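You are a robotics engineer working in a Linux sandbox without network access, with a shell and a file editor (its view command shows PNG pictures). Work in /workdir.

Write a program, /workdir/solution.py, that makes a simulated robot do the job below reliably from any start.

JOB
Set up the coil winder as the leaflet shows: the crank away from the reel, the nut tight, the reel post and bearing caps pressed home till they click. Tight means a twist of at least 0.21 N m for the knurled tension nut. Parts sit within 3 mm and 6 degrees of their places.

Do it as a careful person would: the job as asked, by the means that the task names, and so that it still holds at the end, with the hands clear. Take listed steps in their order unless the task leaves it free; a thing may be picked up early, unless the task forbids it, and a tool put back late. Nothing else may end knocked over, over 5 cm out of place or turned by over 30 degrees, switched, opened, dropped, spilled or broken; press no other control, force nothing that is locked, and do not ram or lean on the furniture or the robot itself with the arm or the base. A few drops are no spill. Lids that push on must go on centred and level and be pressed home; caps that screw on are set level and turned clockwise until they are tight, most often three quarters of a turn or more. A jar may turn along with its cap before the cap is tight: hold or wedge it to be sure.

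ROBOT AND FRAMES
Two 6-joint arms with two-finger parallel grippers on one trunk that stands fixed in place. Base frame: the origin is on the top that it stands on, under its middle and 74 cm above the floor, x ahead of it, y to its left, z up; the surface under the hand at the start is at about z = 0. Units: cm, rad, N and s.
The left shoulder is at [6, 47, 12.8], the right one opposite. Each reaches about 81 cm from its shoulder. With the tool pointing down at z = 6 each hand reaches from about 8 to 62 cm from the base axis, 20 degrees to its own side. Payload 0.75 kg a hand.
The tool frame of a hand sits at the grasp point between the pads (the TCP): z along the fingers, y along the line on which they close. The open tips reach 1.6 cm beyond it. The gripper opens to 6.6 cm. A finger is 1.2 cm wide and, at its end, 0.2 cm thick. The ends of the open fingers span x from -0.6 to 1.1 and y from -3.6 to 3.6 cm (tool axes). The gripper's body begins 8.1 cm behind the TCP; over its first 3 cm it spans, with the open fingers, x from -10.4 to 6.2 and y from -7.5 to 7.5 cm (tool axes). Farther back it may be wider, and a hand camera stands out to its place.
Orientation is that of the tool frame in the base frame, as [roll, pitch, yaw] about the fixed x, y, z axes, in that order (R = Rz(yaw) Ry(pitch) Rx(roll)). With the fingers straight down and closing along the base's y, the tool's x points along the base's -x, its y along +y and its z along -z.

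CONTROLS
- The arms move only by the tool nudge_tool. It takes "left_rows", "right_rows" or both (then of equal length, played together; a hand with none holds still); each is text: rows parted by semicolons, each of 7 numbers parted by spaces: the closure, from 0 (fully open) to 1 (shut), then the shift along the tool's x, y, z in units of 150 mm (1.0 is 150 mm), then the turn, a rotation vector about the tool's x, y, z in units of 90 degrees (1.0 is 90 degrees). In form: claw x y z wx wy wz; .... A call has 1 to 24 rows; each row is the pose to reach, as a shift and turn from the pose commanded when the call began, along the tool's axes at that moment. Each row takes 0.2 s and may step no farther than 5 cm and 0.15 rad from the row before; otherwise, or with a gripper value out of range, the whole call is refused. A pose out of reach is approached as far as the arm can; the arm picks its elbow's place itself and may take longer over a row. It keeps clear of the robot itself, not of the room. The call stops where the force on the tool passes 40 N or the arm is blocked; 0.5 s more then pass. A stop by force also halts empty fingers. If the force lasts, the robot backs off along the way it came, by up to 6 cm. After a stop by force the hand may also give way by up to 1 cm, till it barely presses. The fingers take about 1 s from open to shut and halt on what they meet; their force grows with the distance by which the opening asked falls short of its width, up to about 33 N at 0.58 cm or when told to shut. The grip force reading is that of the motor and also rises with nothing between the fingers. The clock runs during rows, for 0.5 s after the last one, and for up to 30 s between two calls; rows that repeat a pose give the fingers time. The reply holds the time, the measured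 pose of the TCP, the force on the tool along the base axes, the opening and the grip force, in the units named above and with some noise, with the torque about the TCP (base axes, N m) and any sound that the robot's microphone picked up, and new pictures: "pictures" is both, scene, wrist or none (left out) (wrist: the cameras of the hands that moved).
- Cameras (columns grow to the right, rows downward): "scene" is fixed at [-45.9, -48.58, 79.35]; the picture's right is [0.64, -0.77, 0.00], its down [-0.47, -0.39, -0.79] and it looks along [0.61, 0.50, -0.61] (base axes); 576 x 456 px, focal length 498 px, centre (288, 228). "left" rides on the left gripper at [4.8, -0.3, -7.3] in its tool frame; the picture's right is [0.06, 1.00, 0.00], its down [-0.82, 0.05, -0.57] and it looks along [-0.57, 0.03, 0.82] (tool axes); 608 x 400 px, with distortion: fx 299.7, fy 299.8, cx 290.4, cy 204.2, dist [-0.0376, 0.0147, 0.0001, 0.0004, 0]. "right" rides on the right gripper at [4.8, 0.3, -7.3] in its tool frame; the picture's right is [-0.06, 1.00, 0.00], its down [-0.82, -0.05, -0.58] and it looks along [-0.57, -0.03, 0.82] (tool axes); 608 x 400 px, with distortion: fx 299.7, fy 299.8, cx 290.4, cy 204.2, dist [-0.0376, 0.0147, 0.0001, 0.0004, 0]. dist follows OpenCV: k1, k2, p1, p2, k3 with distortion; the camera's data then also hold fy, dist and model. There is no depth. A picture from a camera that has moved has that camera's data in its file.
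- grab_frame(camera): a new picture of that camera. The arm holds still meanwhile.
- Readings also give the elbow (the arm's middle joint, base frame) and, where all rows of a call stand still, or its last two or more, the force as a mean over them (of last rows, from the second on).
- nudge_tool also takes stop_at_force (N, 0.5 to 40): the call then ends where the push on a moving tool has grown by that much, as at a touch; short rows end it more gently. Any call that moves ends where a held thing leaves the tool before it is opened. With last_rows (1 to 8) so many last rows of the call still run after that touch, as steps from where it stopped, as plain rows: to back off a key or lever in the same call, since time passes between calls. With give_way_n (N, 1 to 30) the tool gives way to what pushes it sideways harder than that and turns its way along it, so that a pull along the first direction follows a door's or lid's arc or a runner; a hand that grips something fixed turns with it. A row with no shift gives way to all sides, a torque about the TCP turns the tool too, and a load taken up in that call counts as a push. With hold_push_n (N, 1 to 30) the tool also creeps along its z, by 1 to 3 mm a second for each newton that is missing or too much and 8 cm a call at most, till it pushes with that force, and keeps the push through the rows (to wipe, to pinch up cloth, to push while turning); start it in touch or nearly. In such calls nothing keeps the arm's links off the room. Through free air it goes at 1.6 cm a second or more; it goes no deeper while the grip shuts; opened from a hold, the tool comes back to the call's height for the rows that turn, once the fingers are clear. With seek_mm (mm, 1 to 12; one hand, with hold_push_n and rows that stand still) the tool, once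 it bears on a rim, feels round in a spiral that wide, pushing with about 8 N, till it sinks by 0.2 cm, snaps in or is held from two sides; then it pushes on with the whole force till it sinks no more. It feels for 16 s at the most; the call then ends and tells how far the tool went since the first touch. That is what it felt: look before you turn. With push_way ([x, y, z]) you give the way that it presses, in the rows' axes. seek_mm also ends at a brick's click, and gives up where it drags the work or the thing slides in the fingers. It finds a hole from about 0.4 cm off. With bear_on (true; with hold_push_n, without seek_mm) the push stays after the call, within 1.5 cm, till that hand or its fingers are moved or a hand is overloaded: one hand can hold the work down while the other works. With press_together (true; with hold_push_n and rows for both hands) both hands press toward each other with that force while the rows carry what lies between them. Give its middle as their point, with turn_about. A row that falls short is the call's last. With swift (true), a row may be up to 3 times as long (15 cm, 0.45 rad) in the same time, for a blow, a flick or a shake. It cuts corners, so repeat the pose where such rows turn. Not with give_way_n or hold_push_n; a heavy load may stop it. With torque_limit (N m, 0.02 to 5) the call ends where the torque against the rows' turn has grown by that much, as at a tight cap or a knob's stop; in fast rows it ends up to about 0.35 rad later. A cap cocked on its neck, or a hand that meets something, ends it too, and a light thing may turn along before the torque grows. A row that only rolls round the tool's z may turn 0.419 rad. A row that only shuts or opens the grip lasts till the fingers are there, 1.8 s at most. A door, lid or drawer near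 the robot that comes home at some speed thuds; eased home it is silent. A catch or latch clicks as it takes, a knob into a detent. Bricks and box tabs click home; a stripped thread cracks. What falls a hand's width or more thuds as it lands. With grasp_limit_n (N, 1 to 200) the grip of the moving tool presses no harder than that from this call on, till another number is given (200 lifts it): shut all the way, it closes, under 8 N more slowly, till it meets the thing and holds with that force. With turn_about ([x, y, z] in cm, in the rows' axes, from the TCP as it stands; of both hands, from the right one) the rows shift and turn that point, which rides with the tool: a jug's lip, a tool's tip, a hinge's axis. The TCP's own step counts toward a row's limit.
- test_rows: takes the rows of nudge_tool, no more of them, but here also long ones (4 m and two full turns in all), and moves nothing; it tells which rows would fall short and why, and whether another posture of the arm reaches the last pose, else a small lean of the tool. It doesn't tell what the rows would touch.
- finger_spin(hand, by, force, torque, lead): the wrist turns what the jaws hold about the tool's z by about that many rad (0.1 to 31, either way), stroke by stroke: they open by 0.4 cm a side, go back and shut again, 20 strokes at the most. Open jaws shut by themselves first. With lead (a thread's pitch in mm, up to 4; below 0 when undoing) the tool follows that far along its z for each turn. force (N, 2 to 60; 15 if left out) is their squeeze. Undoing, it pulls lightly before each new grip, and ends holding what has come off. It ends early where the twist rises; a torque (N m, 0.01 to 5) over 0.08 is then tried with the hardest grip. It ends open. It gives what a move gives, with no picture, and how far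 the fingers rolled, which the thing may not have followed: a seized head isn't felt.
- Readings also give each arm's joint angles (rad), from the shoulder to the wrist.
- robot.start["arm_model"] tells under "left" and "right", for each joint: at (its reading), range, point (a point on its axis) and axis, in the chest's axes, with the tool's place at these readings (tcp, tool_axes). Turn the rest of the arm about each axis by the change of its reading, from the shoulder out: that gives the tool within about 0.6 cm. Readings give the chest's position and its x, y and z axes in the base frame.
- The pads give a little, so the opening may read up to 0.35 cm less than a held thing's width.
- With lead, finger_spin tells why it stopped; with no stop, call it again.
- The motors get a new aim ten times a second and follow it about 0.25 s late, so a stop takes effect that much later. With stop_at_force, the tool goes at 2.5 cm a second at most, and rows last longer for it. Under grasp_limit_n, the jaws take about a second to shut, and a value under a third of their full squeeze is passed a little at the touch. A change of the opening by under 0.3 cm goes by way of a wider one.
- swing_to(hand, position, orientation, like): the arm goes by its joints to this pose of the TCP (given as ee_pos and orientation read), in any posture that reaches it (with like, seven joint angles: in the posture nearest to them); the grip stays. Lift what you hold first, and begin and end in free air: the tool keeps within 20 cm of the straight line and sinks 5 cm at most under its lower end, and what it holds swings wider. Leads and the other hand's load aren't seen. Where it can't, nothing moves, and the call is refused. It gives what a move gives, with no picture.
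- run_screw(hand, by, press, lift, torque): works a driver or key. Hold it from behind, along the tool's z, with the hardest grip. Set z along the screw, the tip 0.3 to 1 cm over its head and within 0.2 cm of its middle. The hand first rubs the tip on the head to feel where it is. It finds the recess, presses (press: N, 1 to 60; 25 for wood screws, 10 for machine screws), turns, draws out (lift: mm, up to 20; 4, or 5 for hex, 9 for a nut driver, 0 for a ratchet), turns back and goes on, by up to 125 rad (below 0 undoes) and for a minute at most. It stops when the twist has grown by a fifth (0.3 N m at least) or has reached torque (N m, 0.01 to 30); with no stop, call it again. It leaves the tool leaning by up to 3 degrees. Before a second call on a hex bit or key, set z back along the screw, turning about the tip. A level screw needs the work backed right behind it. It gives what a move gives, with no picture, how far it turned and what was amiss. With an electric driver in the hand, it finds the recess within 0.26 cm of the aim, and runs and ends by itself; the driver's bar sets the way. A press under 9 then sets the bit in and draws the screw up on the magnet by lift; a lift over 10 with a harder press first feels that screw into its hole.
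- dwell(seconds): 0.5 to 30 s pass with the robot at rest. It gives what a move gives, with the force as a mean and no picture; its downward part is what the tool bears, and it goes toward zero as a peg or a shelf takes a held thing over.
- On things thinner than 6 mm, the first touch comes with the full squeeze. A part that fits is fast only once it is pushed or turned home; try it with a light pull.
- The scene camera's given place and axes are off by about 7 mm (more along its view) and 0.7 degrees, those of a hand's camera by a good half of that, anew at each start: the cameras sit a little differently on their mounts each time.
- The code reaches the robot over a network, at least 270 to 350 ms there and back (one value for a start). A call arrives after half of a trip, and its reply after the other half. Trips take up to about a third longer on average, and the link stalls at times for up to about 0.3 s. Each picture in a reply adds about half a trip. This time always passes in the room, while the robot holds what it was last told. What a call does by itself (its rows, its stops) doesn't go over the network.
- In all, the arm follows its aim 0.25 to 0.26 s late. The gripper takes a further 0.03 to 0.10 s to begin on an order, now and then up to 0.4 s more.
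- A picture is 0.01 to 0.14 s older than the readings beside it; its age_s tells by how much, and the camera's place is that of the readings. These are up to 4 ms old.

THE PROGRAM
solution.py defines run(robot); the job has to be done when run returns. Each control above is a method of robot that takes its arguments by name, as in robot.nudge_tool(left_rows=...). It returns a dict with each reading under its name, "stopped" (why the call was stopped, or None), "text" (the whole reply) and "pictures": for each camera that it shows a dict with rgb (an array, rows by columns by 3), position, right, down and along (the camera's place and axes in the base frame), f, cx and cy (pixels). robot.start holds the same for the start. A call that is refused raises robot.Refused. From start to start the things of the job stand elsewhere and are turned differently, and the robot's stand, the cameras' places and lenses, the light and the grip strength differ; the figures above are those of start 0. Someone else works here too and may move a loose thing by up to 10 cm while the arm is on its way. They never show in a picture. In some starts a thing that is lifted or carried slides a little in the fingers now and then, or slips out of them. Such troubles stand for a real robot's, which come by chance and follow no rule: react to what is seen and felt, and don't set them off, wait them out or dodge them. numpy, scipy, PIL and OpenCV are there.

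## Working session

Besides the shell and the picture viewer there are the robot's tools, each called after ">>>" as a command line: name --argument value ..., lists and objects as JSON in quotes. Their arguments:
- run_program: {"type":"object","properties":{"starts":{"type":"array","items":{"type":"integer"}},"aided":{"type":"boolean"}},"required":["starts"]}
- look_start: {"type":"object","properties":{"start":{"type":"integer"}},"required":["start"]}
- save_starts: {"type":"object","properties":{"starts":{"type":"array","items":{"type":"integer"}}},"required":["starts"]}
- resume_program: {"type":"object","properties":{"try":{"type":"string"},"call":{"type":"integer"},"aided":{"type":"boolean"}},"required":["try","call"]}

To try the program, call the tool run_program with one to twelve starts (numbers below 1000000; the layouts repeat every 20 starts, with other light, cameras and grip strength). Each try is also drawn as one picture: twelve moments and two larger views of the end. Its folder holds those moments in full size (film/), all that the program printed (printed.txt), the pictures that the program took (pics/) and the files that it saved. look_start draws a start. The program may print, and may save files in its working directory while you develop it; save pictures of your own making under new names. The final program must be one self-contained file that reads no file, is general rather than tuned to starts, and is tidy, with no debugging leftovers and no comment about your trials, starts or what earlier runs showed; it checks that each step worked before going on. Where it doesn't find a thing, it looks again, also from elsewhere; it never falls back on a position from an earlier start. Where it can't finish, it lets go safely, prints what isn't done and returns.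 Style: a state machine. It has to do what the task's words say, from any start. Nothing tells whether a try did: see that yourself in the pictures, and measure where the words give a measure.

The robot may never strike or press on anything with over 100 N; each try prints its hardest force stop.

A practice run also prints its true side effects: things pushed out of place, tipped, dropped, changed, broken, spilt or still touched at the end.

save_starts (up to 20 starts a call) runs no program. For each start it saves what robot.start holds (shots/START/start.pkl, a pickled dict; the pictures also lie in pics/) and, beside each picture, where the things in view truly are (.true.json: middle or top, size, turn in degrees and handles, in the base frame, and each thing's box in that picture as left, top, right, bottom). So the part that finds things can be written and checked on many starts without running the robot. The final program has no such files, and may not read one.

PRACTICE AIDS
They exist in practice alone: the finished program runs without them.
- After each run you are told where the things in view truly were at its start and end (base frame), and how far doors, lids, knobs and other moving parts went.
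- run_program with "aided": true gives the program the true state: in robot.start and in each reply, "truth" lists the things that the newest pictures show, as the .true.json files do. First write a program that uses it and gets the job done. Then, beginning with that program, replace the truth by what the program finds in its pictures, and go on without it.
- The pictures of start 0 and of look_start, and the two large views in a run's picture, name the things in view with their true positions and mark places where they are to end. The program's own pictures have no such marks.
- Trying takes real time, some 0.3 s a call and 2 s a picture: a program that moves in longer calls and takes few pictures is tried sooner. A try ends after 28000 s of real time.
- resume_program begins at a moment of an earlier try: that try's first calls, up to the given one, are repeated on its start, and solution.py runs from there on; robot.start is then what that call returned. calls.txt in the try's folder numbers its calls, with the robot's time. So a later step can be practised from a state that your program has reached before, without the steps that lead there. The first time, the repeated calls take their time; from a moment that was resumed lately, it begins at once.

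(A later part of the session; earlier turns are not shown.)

```bash
cd /workdir && wc -l src/*.py && cat /tmp/o0 | tail -60; ls /tmp/A*.pkl /tmp/ds*.pkl
```

```text
  105 src/a_geometry.py
  206 src/b_camera.py
   69 src/c_plate.py
   96 src/d1_solids.py
  108 src/d2_parts.py
  149 src/e_model.py
  169 src/f_arm.py
  140 src/g_bench.py
  158 src/h_plan.py
  190 src/i_find.py
  141 src/j_crew.py
  359 src/k_job.py
 1890 total
0 13 1  []
2 40 1   pin 0.59 post 0.59 llar 0.63  nut 0.64 ight 0.67 []
5 10 1  ller 0.72  nut 0.71 []
10 39 1  ller 0.70 post 0.68 ight 0.64 []
17 20 1  post 0.65 []
44 10 1  []
48 11 1  []
51 10 1  []
54 16 1   pin 0.69 ller 0.64 llar 0.70  nut 0.68 []
/tmp/A.pkl
/tmp/A0.pkl
/tmp/A1.pkl
/tmp/A10.pkl
/tmp/A13.pkl
/tmp/A17.pkl
/tmp/A19.pkl
/tmp/A2.pkl
/tmp/A20.pkl
/tmp/A22.pkl
/tmp/A25.pkl
/tmp/A3.pkl
/tmp/A30.pkl
/tmp/A33.pkl
/tmp/A37.pkl
/tmp/A39.pkl
/tmp/A42.pkl
/tmp/A44.pkl
/tmp/A46.pkl
/tmp/A48.pkl
/tmp/A49.pkl
/tmp/A5.pkl
/tmp/A51.pkl
/tmp/A52.pkl
/tmp/A53.pkl
/tmp/A54.pkl
/tmp/A55.pkl
/tmp/A56.pkl
/tmp/A58.pkl
/tmp/A7.pkl
/tmp/A8.pkl
/tmp/ds0.pkl
/tmp/ds1.pkl
/tmp/ds10.pkl
/tmp/ds13.pkl
/tmp/ds17.pkl
/tmp/ds19.pkl
/tmp/ds2.pkl
/tmp/ds3.pkl
/tmp/ds42.pkl
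/tmp/ds44.pkl
/tmp/ds46.pkl
/tmp/ds48.pkl
/tmp/ds49.pkl
/tmp/ds5.pkl
/tmp/ds51.pkl
/tmp/ds52.pkl
/tmp/ds53.pkl
/tmp/ds54.pkl
/tmp/ds55.pkl
/tmp/ds56.pkl
/tmp/ds58.pkl
/tmp/ds7.pkl
```

```bash
cd /workdir && cat src/k_job.py
```

```text
# -------------------------------------------------------------------------------- the state machine

# Shifts and turns by which a part is offered to its seat again when it has come down on the rim.
TAPS = [np.zeros(6)] + [np.r_[0.17 * rot(0.8 * math.pi * k * Z) @ X, 0, 0, (k % 3 - 1) * 1.5 * DEG]
                        for k in range(1, 6)]
NUT_TWIST, NUT_TIGHT = 0.35, 0.28
STROKE = np.linspace(2.7, -2.2, 7)
MOST_TRIES = 12


class Job:
    """Each state is a method that does its work, checks it, and returns the next state."""

    def __init__(self, robot):
        self.crew = Crew(robot)
        self.arms, self.bench = self.crew.arms, self.crew.bench
        self.steps, self.hints = list(LEAFLET), []
        self.move = self.seat = self.foot_seen = None
        self.tries = self.taps = self.surveys = self.nut_turns = 0

    @property
    def step(self):
        return self.steps[0]

    def count_try(self):
        self.tries += 1
        return self.tries <= MOST_TRIES

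    def calibrate(self):
        """Finds the plate, calibrates both arms on it, and maps the bench."""
        if not self.count_try():
            return self.finish
        survey, sightings, plate = [], [], None
        for arm in self.arms:
            arm.swing(arm.joints_for(arm.parking))
        for arm in self.arms:
            survey += self.crew.survey(arm, 0.3 * math.sin(2 * (self.tries - 1)))
            plate = plate or search_plate(survey)
            if plate is None:
                self.arms.reverse()
                raise Setback("the base plate was not found")
            views = self.crew.plate_views(arm, plate.p)
            if not find_mount(arm, views + survey[-len(SURVEY):]):
                raise Setback(f"the {arm.name} camera does not show its fingers")
            for view in views:
                view.update()
            seen = max((self.crew.plate_sightings(views, plate @ level_pose(0, 0, 0, yaw)) for yaw in (0, math.pi)), key=len)
            note("sightings", arm.name, len(seen), len(views), plate.p)  #dev
            if len(seen) < 5:
                raise Setback(f"the {arm.name} camera saw too little of the base plate")
            sightings += seen
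            found = arm.model.tool(seen[0].q) @ arm.model.mount @ seen[0].pose
            plate = level_pose(*found.p[:2], PLATE_TOP, found.yaw)
        self.bench.pose = plate
        calibrate(self.arms, sightings)
        for view in survey:
            view.update()
        self.crew.learn_wood(survey)
        self.crew.look_for_parts(survey, BENCH_AREA)
        self.bench.clutter = Clutter(self.bench, survey)
        note("plate", self.bench.pose.p, self.bench.pose.yaw / DEG, np.array([(s.arm.model.tool(s.q) @ s.arm.model.mount @ s.pose).minus(self.bench.pose) for s in sightings]).std(0) * MM)  #dev
        for p in self.bench.parts: note(" found", p.kind.name, p.likeness, p.middle, p.pose.tilt / DEG, truth(p))  #dev
        self.tries = 0
        return self.choose

    def choose(self):
        """Plans the next move toward the leaflet's next step."""
        if not self.steps or not self.count_try():
            return self.finish
        if any(part.kind is NUT and part.fitted for part in self.bench.parts) and self.step.kind is NUT:
            return self.reach_nut
        for part in self.bench.loose():
            if part.likeness < PLAIN and not part.examined and part in self.bench.parts:
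                self.crew.examine(part)
        parts = [part for part in self.bench.loose() if part.kind is self.step.kind]
        if not parts or (self.hints and self.bench.missing()):
            return self.search
        self.hints = []
        if self.step.kind is POST and self.foot_seen is not parts[0]:
            if not self.crew.find_foot(parts[0]):
                return self.lose(parts[0])
            self.foot_seen = parts[0]
        self.move, self.taps = cheapest(plan(self.bench, self.arms, part, self.step) for part in parts), 0
        if not self.move:
            print(f"No way was found to take the {self.step.kind.name}; looking again.")
            return self.lose(parts[0])
        self.move.part.pose = self.move.source
        m = self.move; note("== plan", m.part.kind.name, m.arm.name, m.cost, m.width, m.opening, "lean", 180 - (m.source @ m.hold).tilt / DEG, 180 - (m.target @ m.hold).tilt / DEG, m.to_seat, m.target.p)  #dev
        return self.look

    def lose(self, part):
        """Takes a part off the record, to be searched for round the place where it last was."""
        note("lose", part.kind.name, part.middle)  #dev
        self.bench.parts.remove(part)
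        self.hints = [(part.middle, 30, 20), (part.middle, 20, 11)]
        return self.choose

    def search(self):
        """Looks for missing parts, first round where they last were and then all over the bench."""
        likely = [(self.step.kind, self.bench.pose @ self.step.seat)]
        if self.hints:
            point, distance, reach = self.hints.pop()
            views = self.crew.views_round(self.bench.floor(point) + Z, distance, 25 * DEG, 4)
            self.crew.look_for_parts(views, around(point, reach), likely)
        else:
            self.surveys += 1
            turn = 0.4 * math.sin(2 * self.surveys)
            views = [view for arm in self.arms for view in self.crew.survey(arm, turn)]
            self.crew.look_for_parts(views, BENCH_AREA, likely)
        for p in self.bench.loose(): note(" has", p.kind.name, p.likeness, p.middle, p.pose.tilt / DEG, truth(p))  #dev
        return self.choose

    def look(self):
        """Locates the part from just above its grip; it or its neighbours may have been moved."""
        move, part = self.move, self.move.part
        view = self.crew.view_before(move.arm, part, part.pose @ move.hold, move.opening)
        score, fit = best_fit(self.bench, part, [view], 0.5, (10, 5, 2, 2), floor_sigma(part))
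        note("look", score, fit.count, fit.pose.minus(part.pose) * MM, truth(Part(part.kind, fit.pose))); show("look " + part.kind.name, view, (part.kind.solid, fit.pose))  #dev
        if score < DOUBTFUL:
            return self.lose(part)
        before, neighbours = part.corners, self.bench.loose()
        part.pose = fit.pose
        self.crew.forget_gone([view])
        self.hints = [(other.middle, 24, 14) for other in neighbours if other not in self.bench.parts]
        if norm(part.corners - before).max() > 0.6:
            self.foot_seen = None
            return self.choose
        return self.choose if self.hints else self.pick

    def pick(self):
        """Puts the fingers round the part, sees that it is still between them, grips it and lifts it."""
        move, part, arm = self.move, self.move.part, self.move.arm
        tool = part.pose @ move.hold
        arm.learn()
        arm.line(tool + (LIFT - 0.5) * Z, opening=move.opening, rest=2)
        for height in (2.2, 1.0, 0.5, 0.2, 0):
            arm.learn()
            arm.line(tool + height * Z, picture=not height)
            if norm(arm.tool.p - tool.p - height * Z) > 0.45 + 0.1 * height:
                self.lose(part)
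                raise Setback(f"the fingers did not get round the {part.kind.name}")
        view = arm.look()
        score, fit = best_fit(self.bench, part, [view], 0, (8, 3, 2), floor_sigma(part) * [0.1, 0.1, 1, 1, 1, 0.1])
        note("between", score, fit.count, fit.pose.minus(part.pose) * MM, truth(part)); show("between " + part.kind.name, view, (part.kind.solid, fit.pose))  #dev
        if score < ABSENT:
            arm.rise(LIFT)
            return self.lose(part)
        arm.grip(move.width + 0.4)
        arm.grip(0)
        note("closed", arm.opening, arm.reply[arm.name + "_grasp_force"], arm.tool.minus(tool) * MM)  #dev
        if not arm.grips(move.width):
            self.lose(part)
            raise Setback(f"the fingers did not close on the {part.kind.name}")
        planned = move.hold.inv()
        arm.load, arm.held = part, planned.moved((arm.tool.inv() @ part.pose).minus(planned) * [1, 0, 1, 0, 1, 0])
        at_seat = norm((part.pose.p - (self.bench.pose @ self.step.seat).p)[:2]) < 1
        arm.rise(self.step.depth + 2 if at_seat else LIFT)
        return self.carry

    def carry(self):
        """Brings the part over its place, and sees how it sits in the fingers and where the plate is."""
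        move, part, arm = self.move, self.move.part, self.move.arm
        height = self.step.depth + 1.8 if move.to_seat else LIFT - 0.5
        view = self.crew.view_from(arm, move.target @ arm.held.inv() + height * Z)
        if not arm.grips(move.width):
            raise Setback(f"the {part.kind.name} is not in the grip as it was")
        part.pose = view.tool @ arm.held
        note("expected", truth(part), "lean", 180 - view.tool.tilt / DEG, view.tool.R[:, 2], arm.opening)  #dev
        expected, part.pose = part.pose, in_hand(part, view)
        arm.held = view.tool.inv() @ part.pose
        if norm(part.pose.p - expected.p) > 0.5 and self.count_try():
            return self.carry
        arm.learn()
        if not move.to_seat:
            return self.set_down
        plate = fit_shape(PLATE, self.bench.pose, [view], [0.1, 0.1, 0.002, 1e-4, 1e-4, 1e-3], (6, 3, 2),
                          self.bench.hider(None))
        self.seat = plate.pose @ self.bench.pose.inv() @ move.target if plate.support > 0.7 else move.target
        note("plate", plate.support, plate.count, self.seat.minus(move.target) * MM)  #dev
        return self.insert

    def set_down(self):
        move, arm = self.move, self.move.arm
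        tool = move.target @ arm.held.inv()
        arm.settle(tool, (1.2, 0.7))
        height = arm.sink(tool, 2)
        note("set down", height)  #dev
        self.release()
        self.foot_seen = None
        return self.choose

    def release(self):
        move, arm = self.move, self.move.arm
        arm.press(0)
        arm.grip(min(move.width + 0.8, FULL_OPENING))
        arm.load, move.part.pose = None, move.target
        arm.rise(max(LIFT, self.step.depth + 2 if move.to_seat else 0) - 0.2)

    def insert(self):
        """Offers the part to its seat and lets it slide down."""
        arm, depth = self.move.arm, self.step.depth
        arm.clicks = 0
        tool = self.seat.moved(TAPS[self.taps % len(TAPS)]) @ arm.held.inv()
        arm.settle(tool + (depth + 0.25) * Z)
        note("settled", arm.tool.minus(tool + (depth + 0.25) * Z) * MM)  #dev
        height = arm.sink(tool, 3, depth - 0.5)
        for force in (3, 5, 7):
            note("sunk", height, arm.tool.minus(tool) * MM, arm.reply[arm.name + "_force"], arm.clicks)  #dev
            if height < 0.25 or arm.clicks > 0:
                break
            arm.wiggle(force)
            height, before = arm.sink(tool, force, depth - 0.5), height
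            if min(height, before) > depth - 0.3:
                break
        if height < min(0.9, depth - 0.45) or arm.clicks > 0:
            return self.press
        self.taps += 1
        arm.press(0)
        arm.line(tool + (depth + 1.5) * Z, step=0.7)
        if self.taps % len(TAPS) == 0:
            self.move = next(set_downs(self.bench, [replace(self.move, to_seat=False)], self.move.part),
                             replace(self.move, target=self.move.source, to_seat=False))
            raise Setback(f"the {self.step.kind.name} did not go into its seat")
        return self.insert if self.taps % 3 else self.carry

    def press(self):
        """Presses the part home, till it clicks if it is one that does."""
        arm = self.move.arm
        arm.press(7)
        for force in (11, 15, 19, 24) if self.step.clicks else ():
            note("pressed", (arm.tool @ arm.held).minus(self.seat) * MM, arm.reply[arm.name + "_force"], arm.clicks)  #dev
            if arm.clicks > 0:
                break
            arm.wiggle(force)
        note("pressed", (arm.tool @ arm.held).minus(self.seat) * MM, arm.reply[arm.name + "_force"], arm.clicks)  #dev
        self.release()
        return self.check

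    def check(self):
        """Looks whether the part sits in its seat."""
        move, part, arm = self.move, self.move.part, self.move.arm
        views = [self.crew.view_before(arm, part, move.target @ move.hold, arm.opening_asked)]
        for more in (True, False):
            score, fit = best_fit(self.bench, part, views, 0, (10, 5, 2, 2), [0.03, 0.03, 0.5, 0.02, 0.02, 0.02])
            miss = norm(fit.pose(part.kind.solid.middle) - part.middle)
            note("check", score, fit.count, fit.pose.minus(part.pose) * MM, truth(part)); show("check " + part.kind.name, views[-1], (part.kind.solid, fit.pose))  #dev
            if score > DOUBTFUL and miss < 0.28:
                break
            if not more:
                return self.lose(part)
            views += self.crew.views_round(part.middle, 13 + part.kind.solid.radius, 45 * DEG, 2)
        if self.step.clicks and arm.clicks < 1:
            raise Setback(f"the {part.kind.name} did not click home")
        part.fitted = True
        return self.reach_nut if part.kind is NUT else self.advance

    def nut_grips(self, turns):
        """The joint angles with which the hand grips the nut, at turns about the post."""
        nut, arm = self.move.part, self.move.arm
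        way = nut.pose.p - arm.model.shoulder
        axes = rot((math.atan2(way[1], way[0]) + np.array(turns))[..., None] * Z) @ TOOL_DOWN
        return arm.joints_for(Pose(nut.pose.p + NUT.pinches[0][0] * Z - axes @ PAD, axes))

    def reach_nut(self):
        arm = self.move.arm
        above = arm.model.tool(self.nut_grips(STROKE[0])) + 3 * Z
        self.crew.park(but=arm)
        self.crew.travel(arm, arm.joints_for(above), opening=self.move.width + 1.4)
        return self.run_nut

    def run_nut(self):
        """One stroke in a light grip; where the nut begins to resist, it is tightened in the hardest grip."""
        nut, arm, tight = self.move.part, self.move.arm, False
        arm.settle(arm.model.tool(self.nut_grips(STROKE[0])), (0.4, 0))
        arm.grip(0, grasp_limit_n=12)
        for first, last in zip(STROKE, STROKE[1:]):
            if not arm.grips(self.move.width) or norm((arm.tool(PAD) - nut.pose.p)[:2]) > 0.45:
                raise Setback("the fingers are not round the nut")
            arm.follow(self.nut_grips(np.linspace(first, last, 7)[1:]))
            self.nut_turns += (first - last) / (2 * math.pi)
            nut.pose = self.move.target + min(self.nut_turns * NUT_PITCH, NUT_TRAVEL) * -Z
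            note("stroke", self.nut_turns, arm.opening, (arm.q - arm.goal)[5] * 1000, arm.twist_felt, (arm.tool(PAD) - nut.pose.p) * 10, arm.reply[arm.name + "_force"])  #dev
            overdue = last == STROKE[-1] and self.nut_turns * NUT_PITCH > NUT_TRAVEL
            if arm.twist_felt > 0.14 or overdue:
                arm.grip(0, grasp_limit_n=200)
                tight = arm.twist(NUT_TWIST) > NUT_TIGHT
                arm.look(); note("twisted", tight, truth(nut))  #dev
                break
        if tight:
            arm.press(12)
        arm.press(0)
        arm.grip(self.move.width + 1.4, grasp_limit_n=200)
        if tight:
            arm.rise(3.5)
            return self.advance
        if self.nut_turns * NUT_PITCH > 2 * NUT_TRAVEL:
            raise Setback("the nut does not get tight")
        arm.follow(self.nut_grips(np.linspace(last, STROKE[0], 16)), swift=True, rest=1)
        return self.run_nut

    def advance(self):
        self.steps.pop(0)
        self.tries = 0
        return self.choose

    def recover(self):
        """Gets the hands into free air after a setback, and finds out whether the part is still held."""
        if not self.count_try():
            return self.finish
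        for arm in self.arms:
            if arm.load and arm.opening < 0.7:
                arm.load.pose = arm.tool @ arm.held
                self.lose(arm.load)
                arm.load = None
            if not arm.load and self.move and arm is self.move.arm:
                arm.grip(min(max(arm.opening + 0.5, self.move.opening), FULL_OPENING), grasp_limit_n=200)
            if not arm.aim_known:
                arm.send([arm.aim + 3 * Z])
                arm.swing(arm.q)
            elif arm.tool.p[2] < 15:
                arm.rise(LIFT)
        if not self.bench.clutter:
            return self.calibrate
        return self.carry if self.move and self.move.arm.load else self.choose

    def finish(self):
        """Puts down what is still held and takes both hands clear."""
        for arm in self.arms:
            if arm.load:
                lowest = (arm.tool @ arm.held)(arm.load.kind.solid.corners)[:, 2].min()
                arm.load = None
                arm.sink(arm.tool + lowest * -Z, 2)
                arm.press(0)
                arm.grip(min(arm.opening + 1, FULL_OPENING))
                arm.rise(LIFT)
        self.crew.park()

    def report(self):
        if self.steps:
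            print("Not done:", ", ".join(step.kind.name for step in self.steps))
        else:
            print("The coil winder is set up.")


def run(robot):
    job = Job(robot)
    state = job.calibrate
    job, state = resume(robot, job, state)  #dev
    while state:
        checkpoint(job, state)  #dev
        try:
            state = state()
        except (Setback, robot.Refused) as setback:
            print(f"Setback in state {state.__name__}: {setback}")
            note("SETBACK", state.__name__, setback)  #dev
            state = None if state == job.finish else job.recover
    job.report()
```

```bash
cd /workdir && cat src/e_model.py src/f_arm.py
```

```text
# ------------------------------------------------------------------- kinematics and calibration

HAND_LENGTH = 20.0
ARM_LENGTH = 60.6
WRIST_REACH = 59.6


def pose_of(reply, hand):
    return Pose(reply[hand + "_ee_pos"], Rotation.from_euler("xyz", reply[hand + "_orientation"]).as_matrix())


class ArmModel:
    """An arm's kinematics as its motors read them, and the errors that give the true pose.

    errors: joint offsets (6), then a shift and turn each of the arm's foot (6) and its tool (6).
    """
    ERROR_SIGMA = np.r_[np.array([1.0, 0.7, 0.7, 3, 2, 2]) * DEG, [0.1] * 3, [0.2 * DEG] * 3,
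                        [0.1] * 3, [0.3 * DEG] * 3]

    def __init__(self, start, hand):
        given = start["arm_model"][hand]
        self.joints = [k for k, axis in enumerate(given["axis"]) if any(axis)]
        chest = Pose(start["chest position"], Rotation.from_matrix(np.transpose(start["chest axes"])).as_matrix())
        self.home = np.array(given["at"])[self.joints]
        self.limits = np.array(given["range"])[self.joints]
        self.points = chest(given["point"])[self.joints]
        self.axes = unit(np.array(given["axis"])[self.joints] @ chest.R.T)
        self.tcp = chest @ Pose(given["tcp"], Rotation.from_matrix(np.transpose(given["tool_axes"])).as_matrix())
        self.shoulder = self.points[1]
        self.errors = np.zeros(len(self.ERROR_SIGMA))
        picture = start["pictures"][hand]
        axes = Rotation.from_matrix(np.transpose([picture[k] for k in ("right", "down", "along")])).as_matrix()
        self.mount = pose_of(start, hand).inv() @ Pose(picture["position"], axes)

    def chain(self, q):
        """The tool's pose as read at joint angles q, and the joints' points and axes."""
        turns = rot(self.axes * (q - self.home)[..., None])
        link = Pose(np.zeros(q.shape[:-1] + (3,)), np.broadcast_to(np.eye(3), q.shape[:-1] + (3, 3)))
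        points, axes = [], []
        for k in range(6):
            points.append(link.p + link.R @ self.points[k])
            axes.append(link.R @ self.axes[k])
            link = link @ Pose(self.points[k] - turns[..., k, :, :] @ self.points[k], turns[..., k, :, :])
        return link @ self.tcp, np.stack(points, -2), np.stack(axes, -2)

    def tool(self, q, errors=None):
        """The true pose of the fingers at joint angles q."""
        errors = self.errors if errors is None else errors
        foot = Pose(self.shoulder).moved(errors[..., 6:12]) @ Pose(-self.shoulder)
        return foot @ self.chain(q + errors[..., :6])[0] @ Pose().moved(errors[..., 12:18])

    def solve(self, pose, q):
        """The joint angles near q at which the tool is read at `pose`."""
        q = np.broadcast_to(q, pose.p.shape[:-1] + (6,))
        for _ in range(25):
            now, points, axes = self.chain(q)
            miss = pose.minus(now)
            if abs(miss).max() < 1e-5:
                break
            slope = np.concatenate([np.cross(axes, now.p[..., None, :] - points), 20 * axes], -1)
            normal = slope @ np.swapaxes(slope, -1, -2) + 1e-3 * np.eye(6)
            step = np.linalg.solve(normal, slope @ (miss * [1, 1, 1, 20, 20, 20])[..., None])[..., 0]
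            q = q + step / np.maximum(1, 2.5 * abs(step[..., :5]).max(-1, keepdims=True))
        return q

    def joints_for(self, pose):
        """Joint angles that truly bring the fingers to `pose`; NaN where there are none."""
        foot = Pose(self.shoulder).moved(self.errors[6:12]) @ Pose(-self.shoulder)
        pose = foot.inv() @ pose @ Pose().moved(self.errors[12:18]).inv()
        wrist = pose.p - HAND_LENGTH * pose.R[..., 2] - self.shoulder
        near = (norm(wrist) < WRIST_REACH) & (norm(wrist[..., :2]) > 8)
        wrist, pose = wrist[near], pose[near]
        azimuth = np.arctan2(wrist[:, 1], wrist[:, 0])
        bend = np.arccos(norm(wrist) / ARM_LENGTH)
        shoulder, elbow = np.arccos(unit(wrist)[:, 2]) - bend - 0.2, 2 * bend + 0.2
        yaw = np.arctan2(-pose.R[:, 1, 0] - pose.R[:, 0, 1], pose.R[:, 1, 1] - pose.R[:, 0, 0])
        seed = np.c_[-azimuth, shoulder, elbow, 0 * yaw, math.pi - shoulder - elbow, azimuth - yaw]
        q = np.full(near.shape + (6,), np.nan)
        if near.any():
            q[near] = wrap(self.solve(pose, seed) - self.errors[:6])
        within = ((q > self.limits[:, 0] + 0.05) & (q < self.limits[:, 1] - 0.05)).all(-1) & (q[..., 4] > 0.25)
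        return np.where(within[..., None], q, np.nan)


def find_mount(arm, views):
    """Places a hand's camera relative to its fingers, which alone stay sharp in the mean picture."""
    mean = View(arm, np.mean([view.image for view in views], 0, np.float32).round(), views[0].q, FULL_OPENING)
    mean.pose, mean.free = arm.model.mount, np.full(arm.lens.shape, 255, np.uint8)
    outlines = [finger_outline(side, np.mean([view.opening for view in views])) for side in (-1, 1)]
    fingers = Outline([line[k:k + 2] for line in outlines for k in (0, 2, 3)], 0.13)
    shifts = itertools.product((-0.4, 0, 0.4), (-0.3, 0, 0.3), (-1, 0, 1))
    fits = [fit_shape(fingers, Pose(), [mean], [0.8] * 3 + [0.3 * DEG] * 3, (12, 5, 2),
                      start=Pose(mean.pose.R @ shift)) for shift in shifts]
    best = max(fits, key=lambda fit: fit.support)
    arm.model.mount = best.pose.inv() @ arm.model.mount
    return best.support > 0.8


@dataclass
class Sighting:
    """A thing's pose in a camera's frame; `weight` whitens a miss given in that frame."""
    arm: object
    q: np.ndarray
    thing: object
    pose: Pose
    weight: np.ndarray


def sighting(view, thing, fit, floor=0.02):
    both = np.kron(np.eye(2), view.pose.R)
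    spread = np.linalg.inv(both.T @ fit.information @ both + 1e-3 * np.eye(6))
    spread += np.diag([floor] * 3 + [floor / 20] * 3) ** 2
    return Sighting(view.arm, view.q, thing, view.pose.inv() @ fit.pose, np.linalg.cholesky(np.linalg.inv(spread)).T)


def calibrate(arms, sightings):
    """Adjusts both arms' errors, and the level poses of the things sighted, to all sightings."""
    things = list({id(seen.thing): seen.thing for seen in sightings}.values())
    size, delta = len(ArmModel.ERROR_SIGMA), 1e-5
    column = {id(thing): len(arms) * size + 3 * k for k, thing in enumerate(things)}
    level = np.eye(6)[[0, 1, 5]]
    stiffness = np.r_[np.tile(ArmModel.ERROR_SIGMA, len(arms)), np.tile([5, 5, 0.3], len(things))] ** -2.0
    for scale in (300, 30, 10, 4, 4, 4):
        normal = np.diag(stiffness)
        pull = -stiffness * np.concatenate([arm.model.errors for arm in arms] + [np.zeros(3 * len(things))])
        for index, arm in enumerate(arms):
            own = [seen for seen in sightings if seen.arm is arm]
            if not own:
                continue
            q, measured = np.array([seen.q for seen in own]), Pose.stack([seen.pose for seen in own])
            places = Pose.stack([seen.thing.pose for seen in own])
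            errors = arm.model.errors + np.vstack([np.zeros(size), delta * np.eye(size)])[:, None]
            cameras = (arm.model.tool(q, errors) @ arm.model.mount).inv()
            misses = np.concatenate([(cameras @ places).minus(measured),
                                     (cameras[0] @ places.moved(delta * level[:, None])).minus(measured)])
            misses = apply(np.array([seen.weight for seen in own]), misses)
            for k, seen in enumerate(own):
                columns = np.r_[index * size + np.arange(size), column[id(seen.thing)] + np.arange(3)]
                slope = (misses[1:, k] - misses[0, k]) / delta
                trust = 1 / (1 + (norm(misses[0, k]) / scale) ** 2)
                normal[np.ix_(columns, columns)] += trust * slope @ slope.T
                pull[columns] -= trust * slope @ misses[0, k]
        step = np.linalg.solve(normal, pull)
        for index, arm in enumerate(arms):
            arm.model.errors = arm.model.errors + step[index * size:(index + 1) * size]
        for thing in things:
            thing.pose = thing.pose.moved(step[column[id(thing)]:][:3] @ level)


# ---------------------------------------------------------------------------------- moving an arm

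class Setback(Exception):
    """A step did not go as it should."""


class Arm:
    """Moves one hand by true poses, making up for the sag and the friction of its joints."""
    ROW_SHIFT, ROW_TURN, ROWS = 4.6, 0.14, 24
    STIFFNESS = np.array([4300, 26500, 22700, 7800, 3700, 1040])

    def __init__(self, robot, name):
        self.robot, self.name, self.side = robot, name, 1 if name == "left" else -1
        self.model = ArmModel(robot.start, name)
        self.lens = Lens(robot.start["pictures"][name])
        self.opening_asked, self.bias, self.clicks = FULL_OPENING, np.zeros(6), 0
        self.wood, self.aim_known = None, False
        self.load, self.held = None, None
        self.parking = Pose([30, 42 * self.side, 24], TOOL_DOWN)
        self.read(robot.start)
        self.goal, self.aim = self.q, pose_of(robot.start, name)

    def read(self, reply):
        self.reply = reply
        angles = np.array(reply[self.name + "_joint angles"])[self.model.joints]
        self.q = self.model.solve(pose_of(reply, self.name), angles)
        self.opening = reply[self.name + "_width"]
        heard = reply.get("heard") or ""
        self.clicks += heard.count("snap") + heard.count("click") - heard.count("pop")

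    @property
    def tool(self):
        return self.model.tool(self.q)

    @property
    def twist_felt(self):
        """The torque (N m) against a clockwise turn of the wrist."""
        return -pose_of(self.reply, self.name).R[:, 2] @ self.reply[self.name + "_moment"]

    def joints_for(self, pose):
        q = self.model.joints_for(pose)
        if np.isnan(q).any():
            raise Setback(f"a pose is out of the {self.name} arm's reach")
        return q

    def lead(self, q, travel):
        """How far the motors must be aimed beyond joint angles q to get there by `travel`."""
        reach = norm(self.model.chain(q)[1][..., 4, :2] - self.model.shoulder[:2])[..., None]
        sag = np.array([0, 6.3, -7.3, 0, 0, 0]) - reach * [0, 0.55, 0, 0, 0, 0]
        friction = np.array([1.3, 1.5, 6.0, 2.5, 2.6, 1.7]) + reach * [0, 0.18, 0, 0, 0, 0]
        return (sag + friction * np.clip(travel / 0.003, -1, 1)) / 1000 + self.bias

    def send(self, aims, picture=False, **options):
        """Runs rows that lead the motors' aim through these poses."""
        rows, turn = [], self.ROW_TURN * (3 if options.get("swift") else 1)
        for before, after in zip([self.aim] + aims, aims):
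            step = after.minus(before)
            count = int(max(norm(step[:3]) / self.ROW_SHIFT, norm(step[3:]) / turn)) + 1
            rows += [before.moved(step * (k + 1) / count) for k in range(count)]
        closure = float(np.clip(1 - self.opening_asked / FULL_OPENING, 0, 1))
        while rows:
            batch, rows = Pose.stack(rows[:self.ROWS]), rows[self.ROWS:]
            steps = (self.aim.inv() @ batch).minus(Pose()) / np.repeat([15, math.pi / 2], 3)
            options[self.name + "_rows"] = ";".join(" ".join(f"{v:.6f}" for v in (closure, *s)) for s in steps)
            self.read(self.robot.nudge_tool(pictures="wrist" if picture and not rows else "none", **options))
            self.aim = batch[-1]
            if self.reply["stopped"]:
                self.goal, self.aim, self.aim_known = self.q, pose_of(self.reply, self.name), False
                raise Setback(f"the {self.name} arm stopped: {self.reply['stopped']}")

    def follow(self, path, opening=None, rest=0, **options):
        """Goes through rows of joint angles and then stands still for `rest` rows."""
        path = np.atleast_2d(path)
        self.opening_asked = self.opening_asked if opening is None else opening
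        aims = self.model.chain(path + self.lead(path, np.diff(path, axis=0, prepend=[self.q])))[0]
        self.goal = path[-1]
        self.send([aims[k] for k in range(len(path))] + [aims[-1]] * rest, **options)

    def rows_between(self, start, end, shift=3.5):
        poses = self.model.chain(np.linspace(start, end, 13))[0]
        steps = poses[1:].minus(poses[:-1])
        count = int(12 * max(norm(steps[:, :3]).max() / shift, norm(steps[:, 3:]).max() / 0.125)) + 1
        return np.linspace(start, end, count + 1)[1:]

    def line(self, pose, step=2.0, **options):
        """Goes straight to a pose, `step` cm a row."""
        start = self.model.tool(self.goal)
        way = pose.minus(start)
        count = int(max(norm(way[:3]) / step, norm(way[3:]) / 0.1)) + 1
        self.follow(self.joints_for(start.moved(np.linspace(0, way, count + 1)[1:])), **options)

    def give(self):
        """How far each joint's aim must be led for the fingers to press down with one newton."""
        tool, points, axes = self.model.chain(self.q + self.model.errors[:6])
        return -np.cross(axes, tool(PAD) - points)[:, 2] / self.STIFFNESS

    def press(self, force, **options):
        """Presses down where the hand is, free of side forces."""
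        self.follow(self.q + np.outer([0.5, 1, 1], force * self.give()), **options)

    def wiggle(self, force):
        """Presses down while the hand makes a small circle, which frees a part that binds."""
        ring = self.tool.moved(np.c_[circle(0.12, count=8), np.zeros((8, 3))])
        self.follow(np.vstack([self.joints_for(ring), self.q]) + force * self.give())
        self.press(force)

    def twist(self, torque):
        """Turns the wrist clockwise in small steps till it meets this torque (N m); gives the torque felt twice."""
        felt, followed, start = [0.0, self.twist_felt], 0.0, self.q[5]
        while sorted(felt)[-2] < torque and len(felt) < 50 and self.q[5] > self.model.limits[5, 0] + 0.15:
            if start - self.q[5] > (0.1 if max(felt[-2:]) < 0.3 * torque else 0.5):
                break
            step = np.clip(100 * (1.1 * torque - felt[-1]) / self.STIFFNESS[5] + 0.7 * followed, 0.002, 0.05)
            before = self.q[5]
            self.follow(self.goal - step * np.eye(6)[5], rest=2)
            followed = before - self.q[5]
            felt.append(self.twist_felt)
            note(" twist", followed * 1000, (self.q[5] - self.goal[5]) * 1000, self.twist_felt, self.opening)  #dev
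        return sorted(felt)[-2]

    def rise(self, height):
        """Goes straight up by a height, or as far as the arm reaches."""
        poses = self.model.tool(self.goal).moved(np.linspace(0, height, 21)[:, None] * np.eye(6)[2])
        self.line(poses[max((~np.isnan(self.model.joints_for(poses)[:, 0])).sum() - 1, 0)], step=1.0)

    def settle(self, pose, heights=(0.9, 0.55, 0.25, 0)):
        """Comes down on a pose in short steps, each making up for the error of the one before."""
        for height in heights:
            self.line(pose + height * Z)
            self.learn()

    def sink(self, pose, force, free_below=0.0):
        """Lowers the hand toward a pose, and beyond, till it bears on something; gives the height left."""
        sag = max(force * self.give() @ (self.give() * self.STIFFNESS), 0.3)
        aim = self.model.tool(self.goal).p[2] - pose.p[2]
        while True:
            height = self.tool.p[2] - pose.p[2]
            if height - aim > sag or height < -0.8:
                return height
            aim = height - (0.85 if 1 < height < free_below else min(1.3 * sag, sag + 0.3))
            self.line(pose + aim * Z, step=0.4)

    def learn(self):
        """Takes part of the error left by a move in free air into the next ones."""
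        self.bias = np.clip(self.bias + 0.5 * (self.goal - self.q), -0.04, 0.04)

    def grip(self, opening, **options):
        """Moves the fingers alone."""
        self.opening_asked = opening
        self.send([self.aim] * 2, **options)

    def grips(self, width):
        return -0.45 < self.opening - width < 0.15

    def swing(self, q):
        """Goes to joint angles by an absolute order, after which the motors' aim is known again."""
        self.goal, self.bias, self.aim_known = q, np.zeros(6), True
        self.aim = self.model.chain(q + self.lead(q, 0 * q))[0]
        like = np.zeros(7)
        like[self.model.joints] = q
        self.read(self.robot.swing_to(hand=self.name, position=self.aim.p.tolist(), like=like.tolist(),
                                      orientation=Rotation.from_matrix(self.aim.R).as_euler("xyz").tolist()))

    def look(self):
        if self.name not in (self.reply.get("pictures") or {}):
            self.send([self.aim], picture=True)
        return View(self, self.reply["pictures"].pop(self.name)["rgb"], self.q, self.opening)
```

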